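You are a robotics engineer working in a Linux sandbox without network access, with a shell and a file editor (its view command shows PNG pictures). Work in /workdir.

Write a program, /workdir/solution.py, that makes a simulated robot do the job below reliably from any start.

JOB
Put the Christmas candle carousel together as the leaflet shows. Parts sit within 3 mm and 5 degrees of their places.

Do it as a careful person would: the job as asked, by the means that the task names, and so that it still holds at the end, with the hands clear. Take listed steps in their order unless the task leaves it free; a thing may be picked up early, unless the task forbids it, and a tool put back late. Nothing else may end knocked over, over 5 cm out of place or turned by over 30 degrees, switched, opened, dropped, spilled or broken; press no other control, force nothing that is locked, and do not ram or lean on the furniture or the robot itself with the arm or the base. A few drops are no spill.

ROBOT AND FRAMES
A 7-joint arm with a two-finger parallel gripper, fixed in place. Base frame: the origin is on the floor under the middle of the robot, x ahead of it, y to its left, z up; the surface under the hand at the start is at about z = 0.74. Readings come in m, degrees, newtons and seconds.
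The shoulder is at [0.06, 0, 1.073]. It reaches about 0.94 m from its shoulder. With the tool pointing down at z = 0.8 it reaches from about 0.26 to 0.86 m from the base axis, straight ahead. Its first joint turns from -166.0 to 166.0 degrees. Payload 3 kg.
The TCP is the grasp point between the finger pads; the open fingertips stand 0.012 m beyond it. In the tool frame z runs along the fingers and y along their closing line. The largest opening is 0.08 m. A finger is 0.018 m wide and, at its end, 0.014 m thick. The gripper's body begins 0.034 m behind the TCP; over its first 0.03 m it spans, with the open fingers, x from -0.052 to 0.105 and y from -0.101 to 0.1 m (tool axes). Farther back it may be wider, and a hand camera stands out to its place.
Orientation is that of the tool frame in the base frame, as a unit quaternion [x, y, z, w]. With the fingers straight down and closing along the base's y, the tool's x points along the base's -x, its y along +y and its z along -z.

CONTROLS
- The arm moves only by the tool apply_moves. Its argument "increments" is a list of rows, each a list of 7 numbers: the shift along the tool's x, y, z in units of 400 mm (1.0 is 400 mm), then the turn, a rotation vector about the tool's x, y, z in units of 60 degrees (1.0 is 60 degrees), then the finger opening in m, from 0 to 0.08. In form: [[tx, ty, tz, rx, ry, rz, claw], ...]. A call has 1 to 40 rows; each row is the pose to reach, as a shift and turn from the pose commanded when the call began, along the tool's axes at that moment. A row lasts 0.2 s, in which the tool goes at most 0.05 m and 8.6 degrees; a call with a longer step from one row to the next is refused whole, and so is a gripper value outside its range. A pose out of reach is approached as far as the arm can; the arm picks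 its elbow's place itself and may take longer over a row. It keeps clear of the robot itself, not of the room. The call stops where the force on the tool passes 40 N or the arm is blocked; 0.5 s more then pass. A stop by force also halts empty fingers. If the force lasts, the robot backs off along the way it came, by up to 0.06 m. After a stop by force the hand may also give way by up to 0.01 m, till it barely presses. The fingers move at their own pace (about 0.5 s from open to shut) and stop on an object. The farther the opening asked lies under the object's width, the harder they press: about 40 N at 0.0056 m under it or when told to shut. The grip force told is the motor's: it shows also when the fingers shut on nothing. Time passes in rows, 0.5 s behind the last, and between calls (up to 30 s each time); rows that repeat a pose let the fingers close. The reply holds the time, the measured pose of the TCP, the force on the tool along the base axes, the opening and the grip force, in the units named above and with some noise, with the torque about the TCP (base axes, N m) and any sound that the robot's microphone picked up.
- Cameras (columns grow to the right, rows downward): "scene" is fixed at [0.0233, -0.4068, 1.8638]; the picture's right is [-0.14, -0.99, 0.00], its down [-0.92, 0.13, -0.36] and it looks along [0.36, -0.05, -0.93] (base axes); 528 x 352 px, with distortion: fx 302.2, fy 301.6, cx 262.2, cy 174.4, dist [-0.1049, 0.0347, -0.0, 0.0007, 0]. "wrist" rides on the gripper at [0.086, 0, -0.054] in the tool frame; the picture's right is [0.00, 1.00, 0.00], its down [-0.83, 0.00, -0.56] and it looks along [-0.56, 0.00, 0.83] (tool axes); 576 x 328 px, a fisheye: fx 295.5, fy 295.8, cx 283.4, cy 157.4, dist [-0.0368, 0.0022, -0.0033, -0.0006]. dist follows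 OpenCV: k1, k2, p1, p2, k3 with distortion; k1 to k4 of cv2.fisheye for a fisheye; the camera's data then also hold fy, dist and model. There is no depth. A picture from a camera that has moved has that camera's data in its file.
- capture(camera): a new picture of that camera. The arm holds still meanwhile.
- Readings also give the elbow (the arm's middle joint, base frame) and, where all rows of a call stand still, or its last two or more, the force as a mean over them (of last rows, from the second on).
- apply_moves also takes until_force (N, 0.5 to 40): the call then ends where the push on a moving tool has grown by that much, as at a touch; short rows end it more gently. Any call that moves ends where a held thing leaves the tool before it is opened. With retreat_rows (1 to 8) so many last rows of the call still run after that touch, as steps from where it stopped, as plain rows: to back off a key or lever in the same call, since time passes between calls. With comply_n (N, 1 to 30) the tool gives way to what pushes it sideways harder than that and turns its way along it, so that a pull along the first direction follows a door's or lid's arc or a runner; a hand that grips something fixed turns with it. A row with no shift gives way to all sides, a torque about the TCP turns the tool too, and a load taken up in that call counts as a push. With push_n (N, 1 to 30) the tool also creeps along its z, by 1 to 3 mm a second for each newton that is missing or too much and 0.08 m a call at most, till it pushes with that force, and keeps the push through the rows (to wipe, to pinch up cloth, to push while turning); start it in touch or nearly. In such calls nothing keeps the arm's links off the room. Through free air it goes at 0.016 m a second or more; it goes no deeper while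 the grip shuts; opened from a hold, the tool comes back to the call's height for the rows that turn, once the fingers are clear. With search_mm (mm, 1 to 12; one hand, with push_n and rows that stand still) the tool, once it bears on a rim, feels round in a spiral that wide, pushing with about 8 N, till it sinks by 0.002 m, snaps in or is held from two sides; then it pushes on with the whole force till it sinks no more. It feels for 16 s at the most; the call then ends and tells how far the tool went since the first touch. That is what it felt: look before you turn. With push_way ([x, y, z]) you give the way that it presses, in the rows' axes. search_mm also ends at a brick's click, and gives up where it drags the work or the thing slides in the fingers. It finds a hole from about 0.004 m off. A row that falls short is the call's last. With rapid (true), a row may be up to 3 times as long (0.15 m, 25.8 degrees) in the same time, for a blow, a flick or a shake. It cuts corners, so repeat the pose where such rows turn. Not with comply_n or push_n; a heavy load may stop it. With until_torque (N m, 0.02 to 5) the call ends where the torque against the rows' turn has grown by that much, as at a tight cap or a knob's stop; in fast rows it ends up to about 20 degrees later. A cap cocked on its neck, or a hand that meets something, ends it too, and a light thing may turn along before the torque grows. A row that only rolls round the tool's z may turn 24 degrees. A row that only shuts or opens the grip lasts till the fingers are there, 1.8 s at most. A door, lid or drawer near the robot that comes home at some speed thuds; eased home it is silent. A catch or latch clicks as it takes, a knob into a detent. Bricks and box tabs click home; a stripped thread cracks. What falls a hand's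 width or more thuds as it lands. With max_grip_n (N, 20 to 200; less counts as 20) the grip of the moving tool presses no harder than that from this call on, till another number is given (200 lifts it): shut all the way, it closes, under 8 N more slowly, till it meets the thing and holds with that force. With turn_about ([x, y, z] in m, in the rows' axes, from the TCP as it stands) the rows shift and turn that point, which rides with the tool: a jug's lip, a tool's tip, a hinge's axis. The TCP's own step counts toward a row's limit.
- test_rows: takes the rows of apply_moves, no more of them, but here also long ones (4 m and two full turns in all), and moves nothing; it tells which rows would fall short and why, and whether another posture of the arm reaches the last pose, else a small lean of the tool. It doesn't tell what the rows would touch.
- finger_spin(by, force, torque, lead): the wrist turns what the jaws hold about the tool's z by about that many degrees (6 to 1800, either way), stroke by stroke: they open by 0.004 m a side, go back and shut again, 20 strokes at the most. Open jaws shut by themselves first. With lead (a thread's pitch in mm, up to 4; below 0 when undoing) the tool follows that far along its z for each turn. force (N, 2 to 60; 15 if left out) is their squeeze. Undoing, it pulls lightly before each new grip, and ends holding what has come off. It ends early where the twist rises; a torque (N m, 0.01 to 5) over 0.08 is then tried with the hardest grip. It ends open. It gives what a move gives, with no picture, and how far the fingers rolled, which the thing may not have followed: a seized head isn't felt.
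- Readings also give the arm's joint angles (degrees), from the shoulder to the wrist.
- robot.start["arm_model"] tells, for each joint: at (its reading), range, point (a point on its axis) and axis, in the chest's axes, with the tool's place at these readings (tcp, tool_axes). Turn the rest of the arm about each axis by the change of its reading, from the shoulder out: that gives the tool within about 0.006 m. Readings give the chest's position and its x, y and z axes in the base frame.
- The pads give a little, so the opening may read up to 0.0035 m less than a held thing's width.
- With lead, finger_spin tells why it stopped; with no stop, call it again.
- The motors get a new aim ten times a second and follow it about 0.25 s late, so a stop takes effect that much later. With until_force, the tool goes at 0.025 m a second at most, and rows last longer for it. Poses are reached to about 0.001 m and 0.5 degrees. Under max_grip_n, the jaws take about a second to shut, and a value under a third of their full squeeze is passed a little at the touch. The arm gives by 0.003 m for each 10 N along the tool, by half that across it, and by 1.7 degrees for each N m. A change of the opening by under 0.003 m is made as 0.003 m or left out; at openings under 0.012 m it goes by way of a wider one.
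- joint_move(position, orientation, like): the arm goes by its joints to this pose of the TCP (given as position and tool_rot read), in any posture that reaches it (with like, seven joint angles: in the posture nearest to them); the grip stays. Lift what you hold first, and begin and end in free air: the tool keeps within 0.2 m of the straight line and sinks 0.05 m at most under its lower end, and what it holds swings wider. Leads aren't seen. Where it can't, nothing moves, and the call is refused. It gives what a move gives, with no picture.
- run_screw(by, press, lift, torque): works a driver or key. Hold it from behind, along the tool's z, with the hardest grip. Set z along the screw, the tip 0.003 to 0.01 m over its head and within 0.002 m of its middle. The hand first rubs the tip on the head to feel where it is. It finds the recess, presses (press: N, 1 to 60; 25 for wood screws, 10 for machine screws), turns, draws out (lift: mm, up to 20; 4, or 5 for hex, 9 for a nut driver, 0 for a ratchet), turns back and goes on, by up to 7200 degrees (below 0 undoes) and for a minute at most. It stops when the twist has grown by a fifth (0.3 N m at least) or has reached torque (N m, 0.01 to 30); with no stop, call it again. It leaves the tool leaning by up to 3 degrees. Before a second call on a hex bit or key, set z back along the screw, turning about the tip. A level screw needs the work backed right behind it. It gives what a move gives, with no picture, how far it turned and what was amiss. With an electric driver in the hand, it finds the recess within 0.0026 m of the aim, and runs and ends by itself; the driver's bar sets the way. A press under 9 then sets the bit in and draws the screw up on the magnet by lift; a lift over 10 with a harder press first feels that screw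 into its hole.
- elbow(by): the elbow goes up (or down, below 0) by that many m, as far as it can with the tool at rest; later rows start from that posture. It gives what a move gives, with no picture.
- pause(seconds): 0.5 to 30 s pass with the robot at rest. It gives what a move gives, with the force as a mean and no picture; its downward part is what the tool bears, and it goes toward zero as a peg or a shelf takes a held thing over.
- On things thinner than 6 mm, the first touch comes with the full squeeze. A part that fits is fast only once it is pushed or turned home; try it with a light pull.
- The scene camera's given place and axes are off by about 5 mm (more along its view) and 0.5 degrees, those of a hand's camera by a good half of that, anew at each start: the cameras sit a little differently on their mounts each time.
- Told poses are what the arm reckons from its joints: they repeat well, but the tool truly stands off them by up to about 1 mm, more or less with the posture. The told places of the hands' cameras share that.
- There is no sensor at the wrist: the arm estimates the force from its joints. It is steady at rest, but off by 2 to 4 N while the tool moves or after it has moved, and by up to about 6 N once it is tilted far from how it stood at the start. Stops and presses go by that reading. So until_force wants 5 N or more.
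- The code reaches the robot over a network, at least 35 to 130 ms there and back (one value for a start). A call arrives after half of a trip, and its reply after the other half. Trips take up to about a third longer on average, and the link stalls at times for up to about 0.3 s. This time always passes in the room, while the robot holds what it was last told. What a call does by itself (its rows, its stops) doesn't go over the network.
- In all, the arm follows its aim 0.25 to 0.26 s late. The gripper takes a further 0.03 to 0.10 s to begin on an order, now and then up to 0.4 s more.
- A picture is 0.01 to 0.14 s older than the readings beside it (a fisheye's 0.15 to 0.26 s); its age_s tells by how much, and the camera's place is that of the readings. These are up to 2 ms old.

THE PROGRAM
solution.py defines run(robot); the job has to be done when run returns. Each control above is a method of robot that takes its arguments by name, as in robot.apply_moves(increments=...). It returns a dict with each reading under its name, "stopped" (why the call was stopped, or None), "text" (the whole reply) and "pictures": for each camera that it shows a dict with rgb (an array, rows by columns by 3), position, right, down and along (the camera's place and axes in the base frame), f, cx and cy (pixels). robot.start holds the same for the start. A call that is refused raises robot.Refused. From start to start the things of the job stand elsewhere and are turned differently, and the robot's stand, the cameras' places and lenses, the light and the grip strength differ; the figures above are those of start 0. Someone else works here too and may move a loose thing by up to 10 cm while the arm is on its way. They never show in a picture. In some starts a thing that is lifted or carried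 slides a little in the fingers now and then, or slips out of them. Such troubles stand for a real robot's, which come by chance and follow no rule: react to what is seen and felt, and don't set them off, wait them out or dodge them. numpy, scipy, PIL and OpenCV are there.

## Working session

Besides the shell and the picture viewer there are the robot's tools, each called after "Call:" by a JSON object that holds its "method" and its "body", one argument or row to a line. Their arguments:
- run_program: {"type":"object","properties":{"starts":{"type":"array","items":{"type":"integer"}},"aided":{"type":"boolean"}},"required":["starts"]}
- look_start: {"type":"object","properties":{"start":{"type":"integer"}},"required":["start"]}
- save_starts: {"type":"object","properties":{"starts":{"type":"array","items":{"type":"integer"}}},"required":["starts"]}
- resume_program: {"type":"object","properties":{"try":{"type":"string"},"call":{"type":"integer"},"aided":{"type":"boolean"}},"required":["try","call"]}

Start 0 reads:
time: 0.0
position: [0.4164, -0.2485, 1.0014]
tool_rot: [0.0, 1.0, 0.0, 0.0]
contact_force: [0.0, 0.0, 0.0]
moment: [0.0, 0.0, 0.0]
width: 0.08
grasp_force: 0.0
joint angles: [12.2, -20.2, -46.7, 144.6, -18.8, 51.1, -20.6]
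elbow: [0.0181, -0.071, 1.389]
chest position: [0.0, -0.0, 1.0729]
chest axes: [[1.0, 0.0, 0.0], [0.0, 1.0, 0.0], [0.0, 0.0, 1.0]]
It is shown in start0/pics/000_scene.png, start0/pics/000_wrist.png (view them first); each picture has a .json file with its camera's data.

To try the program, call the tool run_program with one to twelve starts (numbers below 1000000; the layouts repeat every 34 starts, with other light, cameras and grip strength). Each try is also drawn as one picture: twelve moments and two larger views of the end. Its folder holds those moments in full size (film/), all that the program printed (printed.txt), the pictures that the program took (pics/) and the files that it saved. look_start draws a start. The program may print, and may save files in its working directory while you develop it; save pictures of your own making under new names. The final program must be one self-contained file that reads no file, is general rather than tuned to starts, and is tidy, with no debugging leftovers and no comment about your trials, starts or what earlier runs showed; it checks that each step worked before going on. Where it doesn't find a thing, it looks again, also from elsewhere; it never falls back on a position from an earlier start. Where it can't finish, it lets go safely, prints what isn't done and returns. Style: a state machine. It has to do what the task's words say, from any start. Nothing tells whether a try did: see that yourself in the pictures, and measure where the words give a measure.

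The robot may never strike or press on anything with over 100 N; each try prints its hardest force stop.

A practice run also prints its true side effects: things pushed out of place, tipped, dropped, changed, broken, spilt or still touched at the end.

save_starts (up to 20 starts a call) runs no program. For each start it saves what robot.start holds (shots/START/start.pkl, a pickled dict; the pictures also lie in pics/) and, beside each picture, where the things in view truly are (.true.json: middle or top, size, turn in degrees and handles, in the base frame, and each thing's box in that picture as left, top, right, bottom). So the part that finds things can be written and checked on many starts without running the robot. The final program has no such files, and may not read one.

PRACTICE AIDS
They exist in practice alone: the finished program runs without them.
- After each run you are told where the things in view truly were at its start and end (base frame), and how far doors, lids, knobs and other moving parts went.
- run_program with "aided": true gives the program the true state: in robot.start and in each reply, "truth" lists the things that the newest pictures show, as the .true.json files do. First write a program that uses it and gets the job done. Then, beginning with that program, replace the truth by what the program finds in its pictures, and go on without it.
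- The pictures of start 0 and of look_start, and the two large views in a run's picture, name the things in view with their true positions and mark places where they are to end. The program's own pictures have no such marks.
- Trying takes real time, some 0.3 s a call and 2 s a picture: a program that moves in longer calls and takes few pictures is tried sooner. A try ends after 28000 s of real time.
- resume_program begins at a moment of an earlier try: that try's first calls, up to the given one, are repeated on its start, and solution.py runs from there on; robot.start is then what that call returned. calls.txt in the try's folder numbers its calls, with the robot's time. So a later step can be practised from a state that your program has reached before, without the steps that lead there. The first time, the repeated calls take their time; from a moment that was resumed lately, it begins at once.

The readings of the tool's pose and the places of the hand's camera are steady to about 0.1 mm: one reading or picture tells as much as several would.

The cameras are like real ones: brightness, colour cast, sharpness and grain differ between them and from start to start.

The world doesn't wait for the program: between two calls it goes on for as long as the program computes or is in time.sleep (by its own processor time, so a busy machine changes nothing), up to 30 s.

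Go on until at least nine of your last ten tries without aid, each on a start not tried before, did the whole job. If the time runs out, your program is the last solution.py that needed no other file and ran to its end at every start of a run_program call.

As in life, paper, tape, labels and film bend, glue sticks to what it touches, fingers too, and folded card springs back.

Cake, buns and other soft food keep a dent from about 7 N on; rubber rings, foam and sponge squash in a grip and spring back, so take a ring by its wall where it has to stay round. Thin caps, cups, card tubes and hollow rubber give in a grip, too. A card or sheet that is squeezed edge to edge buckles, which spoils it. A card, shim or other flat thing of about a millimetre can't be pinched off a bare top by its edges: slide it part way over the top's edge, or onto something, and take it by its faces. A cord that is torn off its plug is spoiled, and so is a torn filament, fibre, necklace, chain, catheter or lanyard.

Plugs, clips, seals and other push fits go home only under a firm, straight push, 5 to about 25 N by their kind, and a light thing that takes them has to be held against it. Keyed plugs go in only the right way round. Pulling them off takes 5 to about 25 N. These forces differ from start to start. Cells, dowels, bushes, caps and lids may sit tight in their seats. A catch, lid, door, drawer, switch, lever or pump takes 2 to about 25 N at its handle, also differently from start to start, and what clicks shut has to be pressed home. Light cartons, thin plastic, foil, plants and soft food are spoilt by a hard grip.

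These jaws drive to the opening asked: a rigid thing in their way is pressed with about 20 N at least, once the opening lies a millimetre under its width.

```bash
cd /workdir; ls -laR . | head -50; cat start0/pics/*.json; nproc; free -g
```

```text
.:
total 16
drwxr-xr-x  4 agent agent 4096 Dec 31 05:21 .
drwxr-xr-x 22 root  root  4096 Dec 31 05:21 ..
drwxr-xr-x  2 agent agent 4096 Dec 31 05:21 pics
drwxr-xr-x  3 agent agent 4096 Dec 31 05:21 start0

./pics:
total 8
drwxr-xr-x 2 agent agent 4096 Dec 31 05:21 .
drwxr-xr-x 4 agent agent 4096 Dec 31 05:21 ..

./start0:
total 12
drwxr-xr-x 3 agent agent 4096 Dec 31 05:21 .
drwxr-xr-x 4 agent agent 4096 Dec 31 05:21 ..
drwxr-xr-x 2 agent agent 4096 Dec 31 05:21 pics

./start0/pics:
total 540
drwxr-xr-x 2 agent agent   4096 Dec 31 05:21 .
drwxr-xr-x 3 agent agent   4096 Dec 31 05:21 ..
-rw-r--r-- 1 agent agent    276 Jan  1  1970 000_scene.json
-rw-r--r-- 1 agent agent 295776 Jan  1  1970 000_scene.png
-rw-r--r-- 1 agent agent    273 Jan  1  1970 000_wrist.json
-rw-r--r-- 1 agent agent 237561 Jan  1  1970 000_wrist.png
{"position": [0.0233, -0.4068, 1.8638], "right": [-0.1443, -0.9895, 0.0], "down": [-0.9226, 0.1345, -0.3616], "along": [0.3578, -0.0522, -0.9323], "f": 302.2, "cx": 262.2, "cy": 174.4, "fy": 301.6, "dist": [-0.1049, 0.0347, -0.0, 0.0007, 0], "model": "radial", "age_s": 0.028}{"position": [0.3293, -0.2482, 1.0561], "right": [-0.0008, 1.0, 0.002], "down": [0.8275, -0.0005, 0.5614], "along": [0.5614, 0.002, -0.8275], "f": 295.5, "cx": 283.4, "cy": 157.4, "fy": 295.8, "dist": [-0.0368, 0.0022, -0.0033, -0.0006], "model": "fisheye", "age_s": 0.247}2
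               total        used        free      shared  buff/cache   available
Mem:               3           0           3           0           0           3
Swap:              0           0           0
```

View /workdir/start0/pics/000_scene.png

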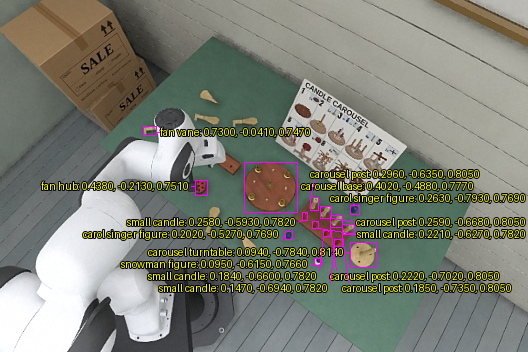

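View /workdir/start0/pics/000_wrist.png

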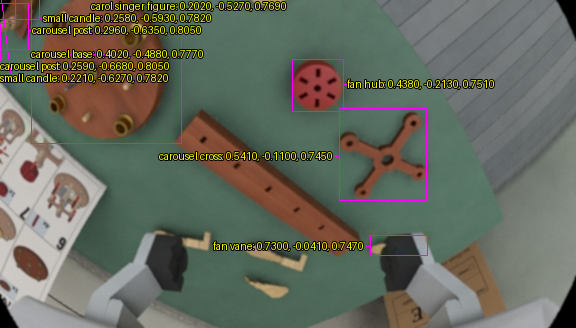

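Call:
{"method": "save_starts", "body": {
  "starts": [0,1,2,3,4,5,6,7,8,9,10,11,12,13,14,15,16,17,18,19]
}}

```text
shots/0: start.pkl, pics/000_scene.true.json, pics/000_wrist.true.json
shots/1: start.pkl, pics/000_scene.true.json, pics/000_wrist.true.json
shots/2: start.pkl, pics/000_scene.true.json, pics/000_wrist.true.json
shots/3: start.pkl, pics/000_scene.true.json, pics/000_wrist.true.json
shots/4: start.pkl, pics/000_scene.true.json, pics/000_wrist.true.json
shots/5: start.pkl, pics/000_scene.true.json, pics/000_wrist.true.json
shots/6: start.pkl, pics/000_scene.true.json, pics/000_wrist.true.json
shots/7: start.pkl, pics/000_scene.true.json, pics/000_wrist.true.json
shots/8: start.pkl, pics/000_scene.true.json, pics/000_wrist.true.json
shots/9: start.pkl, pics/000_scene.true.json, pics/000_wrist.true.json
shots/10: start.pkl, pics/000_scene.true.json, pics/000_wrist.true.json
shots/11: start.pkl, pics/000_scene.true.json, pics/000_wrist.true.json
shots/12: start.pkl, pics/000_scene.true.json, pics/000_wrist.true.json
shots/13: start.pkl, pics/000_scene.true.json, pics/000_wrist.true.json
shots/14: start.pkl, pics/000_scene.true.json, pics/000_wrist.true.json
shots/15: start.pkl, pics/000_scene.true.json, pics/000_wrist.true.json
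shots/16: start.pkl, pics/000_scene.true.json, pics/000_wrist.true.json
shots/17: start.pkl, pics/000_scene.true.json, pics/000_wrist.true.json
shots/18: start.pkl, pics/000_scene.true.json, pics/000_wrist.true.json
shots/19: start.pkl, pics/000_scene.true.json, pics/000_wrist.true.json
```

Call:
{"method": "look_start", "body": {
  "start": 1
}}

```text
time: 0.0
position: [0.394, 0.3978, 1.009]
tool_rot: [0.001, 1.0, -0.001, 0.0]
contact_force: [0.0, 0.0, 0.0]
moment: [0.0, 0.0, 0.0]
width: 0.0799
grasp_force: 0.0
joint angles: [49.5, -0.6, 0.5, 128.9, 0.0, 51.7, 50.1]
elbow: [0.1109, 0.061, 1.3901]
chest position: [0.0, -0.0001, 1.0731]
chest axes: [[1.0, -0.0002, 0.0], [0.0002, 1.0, 0.0], [0.0, 0.0, 1.0]]
pictures: runs/002_start1/pics/000_scene.png, runs/002_start1/pics/000_wrist.png
```

```bash
cd /workdir; cat shots/0/pics/000_scene.true.json; echo; cat shots/0/pics/000_wrist.true.json; echo; ls -R shots/0 runs; python3 -c "
import pickle
d=pickle.load(open('shots/0/start.pkl','rb'))
for k,v in d.items():
    if k!='pictures': print(k,v)
print({k:{a:b for a,b in v.items() if a!='rgb'} for k,v in d['pictures'].items()})
"; python3 -V; pip list 2>/dev/null; which gcc g++ cc
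```

```text
{"time_s": 0.0, "things": [{"name": "carousel base", "centre": [0.402, -0.488, 0.777], "size": [0.204, 0.204, 0.075], "yaw": 25.0, "tilt": 0, "foot_top_z": [0.74, 0.815], "box": [244, 162, 297, 212]}, {"name": "carousel turntable", "centre": [0.094, -0.784, 0.814], "size": [0.09, 0.09, 0.149], "yaw": -127.0, "tilt": 0, "foot_top_z": [0.74, 0.889], "box": [350, 242, 376, 267]}, {"name": "snowman figure", "centre": [0.095, -0.615, 0.766], "size": [0.024, 0.024, 0.053], "yaw": 5.0, "tilt": 0, "foot_top_z": [0.74, 0.793], "box": [314, 258, 321, 265]}, {"name": "carol singer figure", "centre": [0.263, -0.793, 0.769], "size": [0.024, 0.024, 0.059], "yaw": 83.0, "tilt": 0, "foot_top_z": [0.74, 0.799], "box": [350, 205, 359, 214]}, {"name": "carol singer figure", "centre": [0.202, -0.527, 0.769], "size": [0.024, 0.024, 0.059], "yaw": -59.0, "tilt": 0, "foot_top_z": [0.74, 0.799], "box": [285, 231, 292, 239]}, {"name": "carousel post", "centre": [0.296, -0.635, 0.805], "size": [0.02, 0.02, 0.119], "yaw": -138.0, "tilt": 0, "foot_top_z": [0.746, 0.865], "box": [310, 197, 318, 210]}, {"name": "small candle", "centre": [0.258, -0.593, 0.782], "size": [0.014, 0.014, 0.073], "yaw": -138.0, "tilt": 0, "foot_top_z": [0.746, 0.819], "box": [302, 212, 307, 220]}, {"name": "carousel post", "centre": [0.259, -0.668, 0.805], "size": [0.02, 0.02, 0.119], "yaw": -138.0, "tilt": 0, "foot_top_z": [0.746, 0.865], "box": [320, 206, 331, 218]}, {"name": "small candle", "centre": [0.221, -0.627, 0.782], "size": [0.014, 0.014, 0.073], "yaw": -138.0, "tilt": 0, "foot_top_z": [0.746, 0.819], "box": [312, 221, 318, 228]}, {"name": "carousel post", "centre": [0.222, -0.702, 0.805], "size": [0.02, 0.02, 0.119], "yaw": -138.0, "tilt": 0, "foot_top_z": [0.746, 0.865], "box": [330, 215, 342, 227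]}, {"name": "small candle", "centre": [0.184, -0.66, 0.782], "size": [0.014, 0.014, 0.073], "yaw": -138.0, "tilt": 0, "foot_top_z": [0.746, 0.819], "box": [323, 230, 330, 236]}, {"name": "carousel post", "centre": [0.185, -0.735, 0.805], "size": [0.02, 0.02, 0.119], "yaw": -138.0, "tilt": 0, "foot_top_z": [0.746, 0.865], "box": [342, 224, 354, 234]}, {"name": "small candle", "centre": [0.147, -0.694, 0.782], "size": [0.014, 0.014, 0.073], "yaw": -138.0, "tilt": 0, "foot_top_z": [0.746, 0.819], "box": [334, 239, 342, 246]}, {"name": "carousel cross", "centre": [0.541, -0.11, 0.745], "size": [0.112, 0.112, 0.01], "yaw": 21.0, "tilt": 0, "foot_top_z": [0.74, 0.75]}, {"name": "fan hub", "centre": [0.438, -0.213, 0.751], "size": [0.054, 0.054, 0.023], "yaw": -120.0, "tilt": 0, "foot_top_z": [0.74, 0.763], "box": [195, 180, 207, 195]}, {"name": "fan vane", "centre": [0.73, -0.041, 0.747], "size": [0.105, 0.039, 0.033], "yaw": -85.0, "tilt": 39, "foot_top_z": [0.714, 0.78], "box": [143, 126, 156, 135]}]}
{"time_s": 0.0, "things": [{"name": "carousel base", "centre": [0.402, -0.488, 0.777], "size": [0.204, 0.204, 0.075], "yaw": 25.0, "tilt": 0, "foot_top_z": [0.74, 0.815], "box": [31, -31, 181, 143]}, {"name": "carousel turntable", "centre": [0.094, -0.784, 0.814], "size": [0.09, 0.09, 0.149], "yaw": -127.0, "tilt": 0, "foot_top_z": [0.74, 0.889]}, {"name": "snowman figure", "centre": [0.095, -0.615, 0.766], "size": [0.024, 0.024, 0.053], "yaw": 5.0, "tilt": 0, "foot_top_z": [0.74, 0.793]}, {"name": "carol singer figure", "centre": [0.263, -0.793, 0.769], "size": [0.024, 0.024, 0.059], "yaw": 83.0, "tilt": 0, "foot_top_z": [0.74, 0.799]}, {"name": "carol singer figure", "centre": [0.202, -0.527, 0.769], "size": [0.024, 0.024, 0.059], "yaw": -59.0, "tilt": 0, "foot_top_z": [0.74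, 0.799], "box": [19, -94, 87, -30]}, {"name": "carousel post", "centre": [0.296, -0.635, 0.805], "size": [0.02, 0.02, 0.119], "yaw": -138.0, "tilt": 0, "foot_top_z": [0.746, 0.865], "box": [-21, 3, 28, 49]}, {"name": "small candle", "centre": [0.258, -0.593, 0.782], "size": [0.014, 0.014, 0.073], "yaw": -138.0, "tilt": 0, "foot_top_z": [0.746, 0.819], "box": [-12, -32, 39, 19]}, {"name": "carousel post", "centre": [0.259, -0.668, 0.805], "size": [0.02, 0.02, 0.119], "yaw": -138.0, "tilt": 0, "foot_top_z": [0.746, 0.865], "box": [-14, -12, 15, 23]}, {"name": "small candle", "centre": [0.221, -0.627, 0.782], "size": [0.014, 0.014, 0.073], "yaw": -138.0, "tilt": 0, "foot_top_z": [0.746, 0.819], "box": [-2, -40, 23, -10]}, {"name": "carousel post", "centre": [0.222, -0.702, 0.805], "size": [0.02, 0.02, 0.119], "yaw": -138.0, "tilt": 0, "foot_top_z": [0.746, 0.865]}, {"name": "small candle", "centre": [0.184, -0.66, 0.782], "size": [0.014, 0.014, 0.073], "yaw": -138.0, "tilt": 0, "foot_top_z": [0.746, 0.819]}, {"name": "carousel post", "centre": [0.185, -0.735, 0.805], "size": [0.02, 0.02, 0.119], "yaw": -138.0, "tilt": 0, "foot_top_z": [0.746, 0.865]}, {"name": "small candle", "centre": [0.147, -0.694, 0.782], "size": [0.014, 0.014, 0.073], "yaw": -138.0, "tilt": 0, "foot_top_z": [0.746, 0.819]}, {"name": "carousel cross", "centre": [0.541, -0.11, 0.745], "size": [0.112, 0.112, 0.01], "yaw": 21.0, "tilt": 0, "foot_top_z": [0.74, 0.75], "box": [339, 108, 426, 200]}, {"name": "fan hub", "centre": [0.438, -0.213, 0.751], "size": [0.054, 0.054, 0.023], "yaw": -120.0, "tilt": 0, "foot_top_z": [0.74, 0.763], "box": [292, 59, 343, 111]}, {"name": "fan vane", "centre": [0.73, -0.041, 0.747], "size": [0.105, 0.039, 0.033], "yaw": -85.0, "tilt": 39, "foot_top_z": [0.714, 0.78], "box":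 [370, 235, 427, 255]}]}
runs:
002_start1

runs/002_start1:
pics

runs/002_start1/pics:
000_scene.json
000_scene.png
000_wrist.json
000_wrist.png

shots/0:
pics
start.pkl

shots/0/pics:
000_scene.json
000_scene.png
000_scene.true.json
000_wrist.json
000_wrist.png
000_wrist.true.json
stopped None
text time: 0.0
position: [0.4164, -0.2485, 1.0014]
tool_rot: [0.0, 1.0, 0.0, 0.0]
contact_force: [0.0, 0.0, 0.0]
moment: [0.0, 0.0, 0.0]
width: 0.08
grasp_force: 0.0
joint angles: [12.2, -20.2, -46.7, 144.6, -18.8, 51.1, -20.6]
elbow: [0.0181, -0.071, 1.389]
chest position: [0.0, -0.0, 1.0729]
chest axes: [[1.0, 0.0, 0.0], [0.0, 1.0, 0.0], [0.0, 0.0, 1.0]]
time 0.0
position [0.4164, -0.2485, 1.0014]
tool_rot [0.0, 1.0, 0.0, 0.0]
contact_force [0.0, 0.0, 0.0]
moment [0.0, 0.0, 0.0]
width 0.08
grasp_force 0.0
joint angles [12.2, -20.2, -46.7, 144.6, -18.8, 51.1, -20.6]
elbow [0.0181, -0.071, 1.389]
chest position [0.0, -0.0, 1.0729]
chest axes [[1.0, 0.0, 0.0], [0.0, 1.0, 0.0], [0.0, 0.0, 1.0]]
arm_model {'at': [12.19, -20.21, -46.69, 144.64, -18.84, 51.13, -20.6], 'range': [[-164.0, 164.0], [-99.0, 99.0], [-164.0, 164.0], [6.0, 174.0], [-164.0, 164.0], [-33.0, 179.0], [-209.0, 119.0]], 'point': [[0.06, 0.0, 0.0], [0.06, 0.0, 0.0], [-0.0467, -0.0231, 0.2966], [0.0179, -0.0705, 0.3161], [0.3342, -0.2177, 0.1356], [0.3342, -0.2177, 0.1356], [0.4165, -0.2485, 0.0285]], 'axis': [[0.0, 0.0, 1.0], [-0.2112, 0.9774, 0.0], [-0.3376, -0.0729, 0.9385], [0.5225, 0.8147, 0.2513], [0.7284, -0.2734, -0.6283], [0.3514, 0.9362, 0.0], [-0.0008, 0.0004, -1.0]], 'slides': [False, False, False, False, False, False, False], 'tcp': [0.4164, -0.2485, -0.0715], 'tool_axes': [[-1.0, -0.0004, 0.0008], [-0.0004, 1.0, 0.0004], [-0.0008, 0.0004, -1.0]]}
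{'scene': {'position': array([ 0.0233, -0.4068,  1.8638]), 'right': array([-0.1443, -0.9895,  0.    ]), 'down': array([-0.9226,  0.1345, -0.3616]), 'along': array([ 0.3578, -0.0522, -0.9323]), 'f': 302.2, 'cx': 262.2, 'cy': 174.4, 'fy': 301.6, 'dist': array([-0.1049,  0.0347, -0.    ,  0.0007,  0.    ]), 'model': 'radial', 'age_s': 0.028}, 'wrist': {'position': array([ 0.3293, -0.2482,  1.0561]), 'right': array([-8.e-04,  1.e+00,  2.e-03]), 'down': array([ 8.275e-01, -5.000e-04,  5.614e-01]), 'along': array([ 0.5614,  0.002 , -0.8275]), 'f': 295.5, 'cx': 283.4, 'cy': 157.4, 'fy': 295.8, 'dist': array([-0.0368,  0.0022, -0.0033, -0.0006]), 'model': 'fisheye', 'age_s': 0.247}}
Python 3.13.15which: no gcc in (/usr/local/sbin:/usr/local/bin:/usr/sbin:/usr/bin:/sbin:/bin)
which: no g++ in (/usr/local/sbin:/usr/local/bin:/usr/sbin:/usr/bin:/sbin:/bin)
which: no cc in (/usr/local/sbin:/usr/local/bin:/usr/sbin:/usr/bin:/sbin:/bin)
```

View /workdir/runs/002_start1/pics/000_scene.png

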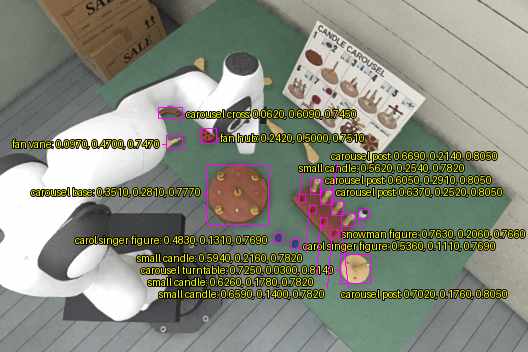

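View /workdir/runs/002_start1/pics/000_wrist.png

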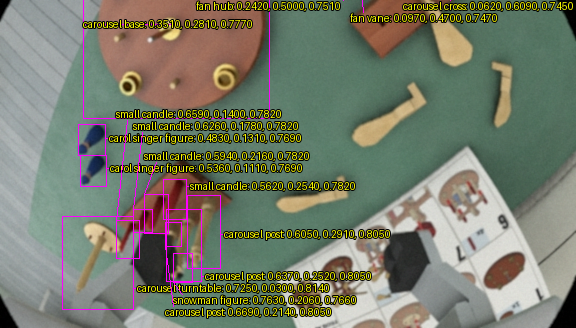

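```bash
cd /workdir; python3 -c "
import numpy, scipy, cv2, PIL; print(numpy.__version__, scipy.__version__, cv2.__version__, PIL.__version__)
try:
    import matplotlib; print('mpl')
except Exception as e: print(e)
"
mkdir -p tmp; cat > mosaic.py <<'E'
import pickle,sys,numpy as np,cv2
def load(s): return pickle.load(open(f'shots/{s}/start.pkl','rb'))
if __name__=='__main__':
    cam=sys.argv[1]; ss=[int(a) for a in sys.argv[2:]]
    ims=[]
    for s in ss:
        im=load(s)['pictures'][cam]['rgb'][:,:,::-1].copy()
        cv2.putText(im,str(s),(5,20),0,0.7,(0,0,255),2)
        ims.append(im)
    while len(ims)%3: ims.append(ims[0]*0)
    cv2.imwrite('tmp/m.png',np.vstack([np.hstack(ims[i:i+3]) for i in range(0,len(ims),3)]))
E
python3 mosaic.py scene 0 1 2 3 4 5 6 7 8 9 10 11; python3 -c "
from mosaic import *
for s in range(20):
    d=load(s); print(s,d['position'],d['chest position'],d['pictures']['scene']['position'],d['pictures']['scene']['rgb'].shape,d['pictures']['wrist']['rgb'].shape,d['pictures']['wrist']['f'],d['pictures']['wrist']['position']-d['position'], d['pictures']['wrist']['along'])
"
```

```text
2.3.5 1.16.1 4.12.0 12.3.0
No module named 'matplotlib'
0 [0.4164, -0.2485, 1.0014] [0.0, -0.0, 1.0729] [ 0.0233 -0.4068  1.8638] (352, 528, 3) (328, 576, 3) 295.5 [-0.0871  0.0003  0.0547] [ 0.5614  0.002  -0.8275]
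1 [0.394, 0.3978, 1.009] [0.0, -0.0001, 1.0731] [ 0.4343 -0.0522  1.8766] (352, 528, 3) (328, 576, 3) 295.5 [-0.0854  0.0003  0.0546] [ 0.5617 -0.0017 -0.8273]
2 [0.3997, 0.359, 1.0303] [0.0001, -0.0001, 1.0731] [0.2312 0.2576 1.8382] (352, 528, 3) (328, 576, 3) 295.5 [-0.0853 -0.0007  0.0549] [ 5.627e-01 -2.000e-04 -8.267e-01]
3 [0.4808, -0.0696, 1.0483] [-0.0002, -0.0002, 1.0729] [0.0578 0.3448 1.8475] (352, 528, 3) (328, 576, 3) 295.5 [-0.0863 -0.0007  0.0545] [ 5.631e-01  1.000e-04 -8.263e-01]
4 [0.3929, 0.2845, 1.0142] [0.0003, -0.0, 1.0731] [0.2695 0.276  1.8852] (352, 528, 3) (328, 576, 3) 295.5 [-0.0869  0.0002  0.0543] [ 5.623e-01  5.000e-04 -8.270e-01]
5 [0.5432, 0.0425, 1.0872] [-0.0, 0.0001, 1.0732] [0.2266 0.1699 1.9137] (352, 528, 3) (328, 576, 3) 295.5 [-0.0855  0.0006  0.0548] [ 5.610e-01  8.000e-04 -8.279e-01]
6 [0.5278, 0.0346, 1.0757] [-0.0, 0.0001, 1.0729] [0.2297 0.2153 1.8831] (352, 528, 3) (328, 576, 3) 295.5 [-0.0865  0.0006  0.054 ] [ 0.5629 -0.0015 -0.8265]
7 [0.4583, 0.2598, 1.0455] [-0.0001, -0.0001, 1.073] [0.4148 0.2023 1.9311] (352, 528, 3) (328, 576, 3) 295.5 [-0.0866  0.0007  0.0546] [ 0.5616  0.001  -0.8275]
8 [0.4205, 0.324, 1.0083] [-0.0001, 0.0001, 1.073] [ 0.0155 -0.5635  1.6934] (352, 528, 3) (328, 576, 3) 295.5 [-0.0855  0.0009  0.0546] [ 0.562  -0.0021 -0.8271]
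9 [0.3554, -0.2058, 1.0349] [-0.0, -0.0001, 1.0729] [ 0.0745 -0.3416  1.8315] (352, 528, 3) (328, 576, 3) 295.5 [-0.0868  0.0003  0.0544] [ 5.635e-01  6.000e-04 -8.261e-01]
10 [0.241, -0.4358, 0.9967] [-0.0, 0.0001, 1.0731] [0.2643 0.1259 1.8982] (352, 528, 3) (328, 576, 3) 295.5 [-0.0865  0.0008  0.0548] [ 5.614e-01 -5.000e-04 -8.275e-01]
11 [0.4083, 0.3829, 1.0199] [-0.0, 0.0001, 1.073] [-0.3836  0.2741  1.4726] (352, 528, 3) (328, 576, 3) 295.5 [-0.087  -0.0002  0.0546] [ 0.5624 -0.0018 -0.8269]
12 [0.3892, 0.1309, 1.0738] [-0.0, -0.0001, 1.0729] [0.2662 0.3255 1.8596] (352, 528, 3) (328, 576, 3) 295.5 [-0.0854  0.0003  0.0545] [ 0.5626 -0.0016 -0.8267]
13 [0.2816, 0.3608, 1.0114] [0.0, 0.0001, 1.0729] [0.0772 0.0371 2.1272] (352, 528, 3) (328, 576, 3) 295.5 [-0.0863 -0.0007  0.0547] [ 0.5643  0.0019 -0.8256]
14 [0.0923, 0.3713, 0.9905] [-0.0, 0.0, 1.0731] [ 0.3505 -0.0392  2.1851] (352, 528, 3) (328, 576, 3) 295.5 [-0.086   0.0008  0.0546] [ 5.624e-01  7.000e-04 -8.268e-01]
15 [0.2489, 0.4427, 1.0636] [-0.0, 0.0001, 1.0731] [ 0.5138 -0.2678  1.6968] (352, 528, 3) (328, 576, 3) 295.5 [-0.0863  0.0009  0.0544] [ 5.625e-01 -1.000e-04 -8.268e-01]
16 [0.4038, 0.388, 1.0345] [0.0001, 0.0001, 1.073] [0.0276 0.     2.1641] (352, 528, 3) (328, 576, 3) 295.5 [-0.0859 -0.0004  0.0543] [ 5.639e-01 -1.000e-04 -8.258e-01]
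17 [0.4409, 0.2033, 1.083] [-0.0001, 0.0001, 1.073] [0.2794 0.1806 1.9056] (352, 528, 3) (328, 576, 3) 295.5 [-0.0868  0.0013  0.0547] [ 5.615e-01 -2.000e-04 -8.275e-01]
18 [0.4728, 0.108, 1.0192] [-0.0001, -0.0, 1.0728] [-0.543   0.7263  1.6031] (352, 528, 3) (328, 576, 3) 295.5 [-0.0857  0.0004  0.0546] [ 0.562  -0.001  -0.8271]
19 [0.5221, -0.037, 1.0032] [0.0, 0.0, 1.0731] [0.179  0.2408 1.8746] (352, 528, 3) (328, 576, 3) 295.5 [-0.0863 -0.0004  0.0549] [ 0.5589  0.0016 -0.8293]
```

View /workdir/tmp/m.png

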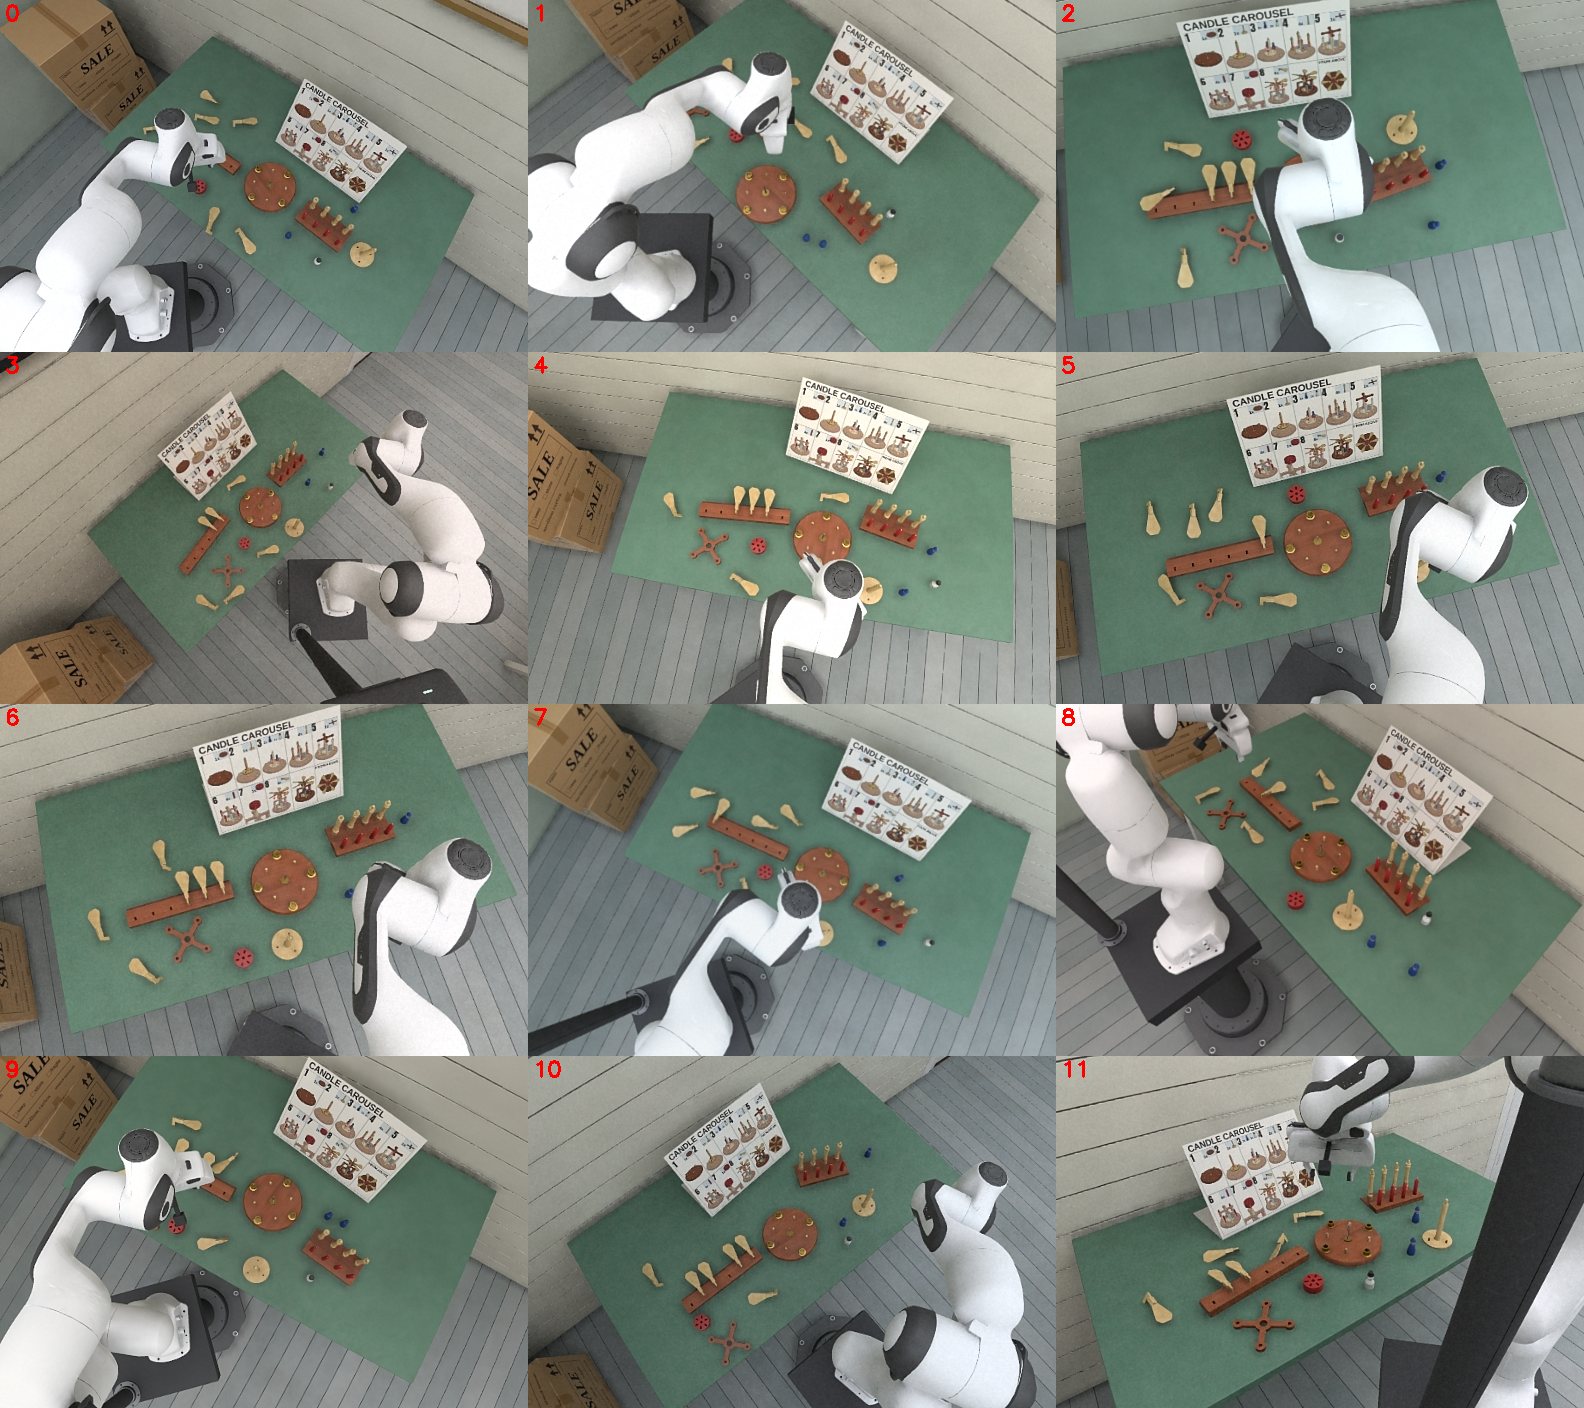

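Call:
{"method": "save_starts", "body": {
  "starts": [20,21,22,23,24,25,26,27,28,29,30,31,32,33]
}}

```text
shots/20: start.pkl, pics/000_scene.true.json, pics/000_wrist.true.json
shots/21: start.pkl, pics/000_scene.true.json, pics/000_wrist.true.json
shots/22: start.pkl, pics/000_scene.true.json, pics/000_wrist.true.json
shots/23: start.pkl, pics/000_scene.true.json, pics/000_wrist.true.json
shots/24: start.pkl, pics/000_scene.true.json, pics/000_wrist.true.json
shots/25: start.pkl, pics/000_scene.true.json, pics/000_wrist.true.json
shots/26: start.pkl, pics/000_scene.true.json, pics/000_wrist.true.json
shots/27: start.pkl, pics/000_scene.true.json, pics/000_wrist.true.json
shots/28: start.pkl, pics/000_scene.true.json, pics/000_wrist.true.json
shots/29: start.pkl, pics/000_scene.true.json, pics/000_wrist.true.json
shots/30: start.pkl, pics/000_scene.true.json, pics/000_wrist.true.json
shots/31: start.pkl, pics/000_scene.true.json, pics/000_wrist.true.json
shots/32: start.pkl, pics/000_scene.true.json, pics/000_wrist.true.json
shots/33: start.pkl, pics/000_scene.true.json, pics/000_wrist.true.json
```

```bash
cd /workdir; python3 mosaic.py scene 12 13 14 15 16 17 18 19 20 21 22 23; cp tmp/m.png tmp/m1.png; python3 mosaic.py scene 24 25 26 27 28 29 30 31 32 33; python3 -c "
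import json
for s in [2,4,6]:
    d=json.load(open(f'shots/{s}/pics/000_scene.true.json'))
    print(s)
    for t in d['things']: print('  ',t['name'],t['centre'],t['size'],t['yaw'],t['tilt'],t['foot_top_z'])
"
```

```text
2
   carousel base [0.38, 0.381, 0.777] [0.204, 0.204, 0.075] -47.0 0 [0.74, 0.815]
   carousel turntable [0.674, 0.265, 0.814] [0.09, 0.09, 0.149] 132.0 0 [0.74, 0.889]
   snowman figure [0.314, 0.239, 0.766] [0.024, 0.024, 0.053] -88.0 0 [0.74, 0.793]
   carol singer figure [0.489, 0.047, 0.769] [0.024, 0.024, 0.059] -159.0 0 [0.74, 0.799]
   carol singer figure [0.645, 0.119, 0.769] [0.024, 0.024, 0.059] 148.0 0 [0.74, 0.799]
   carousel post [0.496, 0.28, 0.805] [0.02, 0.02, 0.119] -35.0 0 [0.746, 0.865]
   small candle [0.463, 0.235, 0.782] [0.014, 0.014, 0.073] -35.0 0 [0.746, 0.819]
   carousel post [0.537, 0.252, 0.805] [0.02, 0.02, 0.119] -35.0 0 [0.746, 0.865]
   small candle [0.504, 0.206, 0.782] [0.014, 0.014, 0.073] -35.0 0 [0.746, 0.819]
   carousel post [0.577, 0.223, 0.805] [0.02, 0.02, 0.119] -35.0 0 [0.746, 0.865]
   small candle [0.545, 0.177, 0.782] [0.014, 0.014, 0.073] -35.0 0 [0.746, 0.819]
   carousel post [0.618, 0.194, 0.805] [0.02, 0.02, 0.119] -35.0 0 [0.746, 0.865]
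   small candle [0.586, 0.148, 0.782] [0.014, 0.014, 0.073] -35.0 0 [0.746, 0.819]
   carousel cross [0.162, 0.452, 0.745] [0.112, 0.112, 0.01] 148.0 0 [0.74, 0.75]
   fan hub [0.383, 0.621, 0.751] [0.054, 0.054, 0.023] -97.0 0 [0.74, 0.763]
   fan vane [0.118, 0.713, 0.758] [0.105, 0.039, 0.033] 156.0 20 [0.734, 0.782]
4
   carousel base [0.53, 0.446, 0.777] [0.204, 0.204, 0.075] -137.0 0 [0.74, 0.815]
   carousel turntable [0.555, 0.212, 0.814] [0.09, 0.09, 0.149] -46.0 0 [0.74, 0.889]
   snowman figure [0.749, 0.098, 0.766] [0.024, 0.024, 0.053] -143.0 0 [0.74, 0.793]
   carol singer figure [0.642, 0.141, 0.769] [0.024, 0.024, 0.059] 40.0 0 [0.74, 0.799]
   carol singer figure [0.815, 0.19, 0.769] [0.024, 0.024, 0.059] 25.0 0 [0.74, 0.799]
   carousel post [0.738, 0.423, 0.805] [0.02, 0.02, 0.119] -56.0 0 [0.746, 0.865]
   small candle [0.692, 0.392, 0.782] [0.014, 0.014, 0.073] -56.0 0 [0.746, 0.819]
   carousel post [0.766, 0.382, 0.805] [0.02, 0.02, 0.119] -56.0 0 [0.746, 0.865]
   small candle [0.719, 0.351, 0.782] [0.014, 0.014, 0.073] -56.0 0 [0.746, 0.819]
   carousel post [0.794, 0.34, 0.805] [0.02, 0.02, 0.119] -56.0 0 [0.746, 0.865]
   small candle [0.747, 0.309, 0.782] [0.014, 0.014, 0.073] -56.0 0 [0.746, 0.819]
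   carousel post [0.821, 0.298, 0.805] [0.02, 0.02, 0.119] -56.0 0 [0.746, 0.865]
   small candle [0.774, 0.267, 0.782] [0.014, 0.014, 0.073] -56.0 0 [0.746, 0.819]
   carousel cross [0.195, 0.651, 0.745] [0.112, 0.112, 0.01] -49.0 0 [0.74, 0.75]
   fan hub [0.335, 0.551, 0.751] [0.054, 0.054, 0.023] -169.0 0 [0.74, 0.763]
   fan vane [0.222, 0.47, 0.747] [0.105, 0.039, 0.033] -70.0 39 [0.714, 0.78]
6
   carousel base [0.537, 0.307, 0.777] [0.204, 0.204, 0.075] 134.0 0 [0.74, 0.815]
   carousel turntable [0.374, 0.214, 0.814] [0.09, 0.09, 0.149] -133.0 0 [0.74, 0.889]
   snowman figure [0.617, 0.039, 0.766] [0.024, 0.024, 0.053] -30.0 0 [0.74, 0.793]
   carol singer figure [0.593, 0.119, 0.769] [0.024, 0.024, 0.059] 34.0 0 [0.74, 0.799]
   carol singer figure [0.901, 0.061, 0.769] [0.024, 0.024, 0.059] 60.0 0 [0.74, 0.799]
   carousel post [0.755, 0.242, 0.805] [0.02, 0.02, 0.119] -43.0 0 [0.746, 0.865]
   small candle [0.716, 0.201, 0.782] [0.014, 0.014, 0.073] -43.0 0 [0.746, 0.819]
   carousel post [0.791, 0.207, 0.805] [0.02, 0.02, 0.119] -43.0 0 [0.746, 0.865]
   small candle [0.753, 0.166, 0.782] [0.014, 0.014, 0.073] -43.0 0 [0.746, 0.819]
   carousel post [0.828, 0.173, 0.805] [0.02, 0.02, 0.119] -43.0 0 [0.746, 0.865]
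   small candle [0.789, 0.132, 0.782] [0.014, 0.014, 0.073] -43.0 0 [0.746, 0.819]
   carousel post [0.864, 0.139, 0.805] [0.02, 0.02, 0.119] -43.0 0 [0.746, 0.865]
   small candle [0.826, 0.098, 0.782] [0.014, 0.014, 0.073] -43.0 0 [0.746, 0.819]
   carousel cross [0.249, 0.474, 0.745] [0.112, 0.112, 0.01] 137.0 0 [0.74, 0.75]
   fan hub [0.278, 0.305, 0.751] [0.054, 0.054, 0.023] -162.0 0 [0.74, 0.763]
   fan vane [0.112, 0.535, 0.747] [0.105, 0.039, 0.033] 85.0 39 [0.714, 0.78]
```

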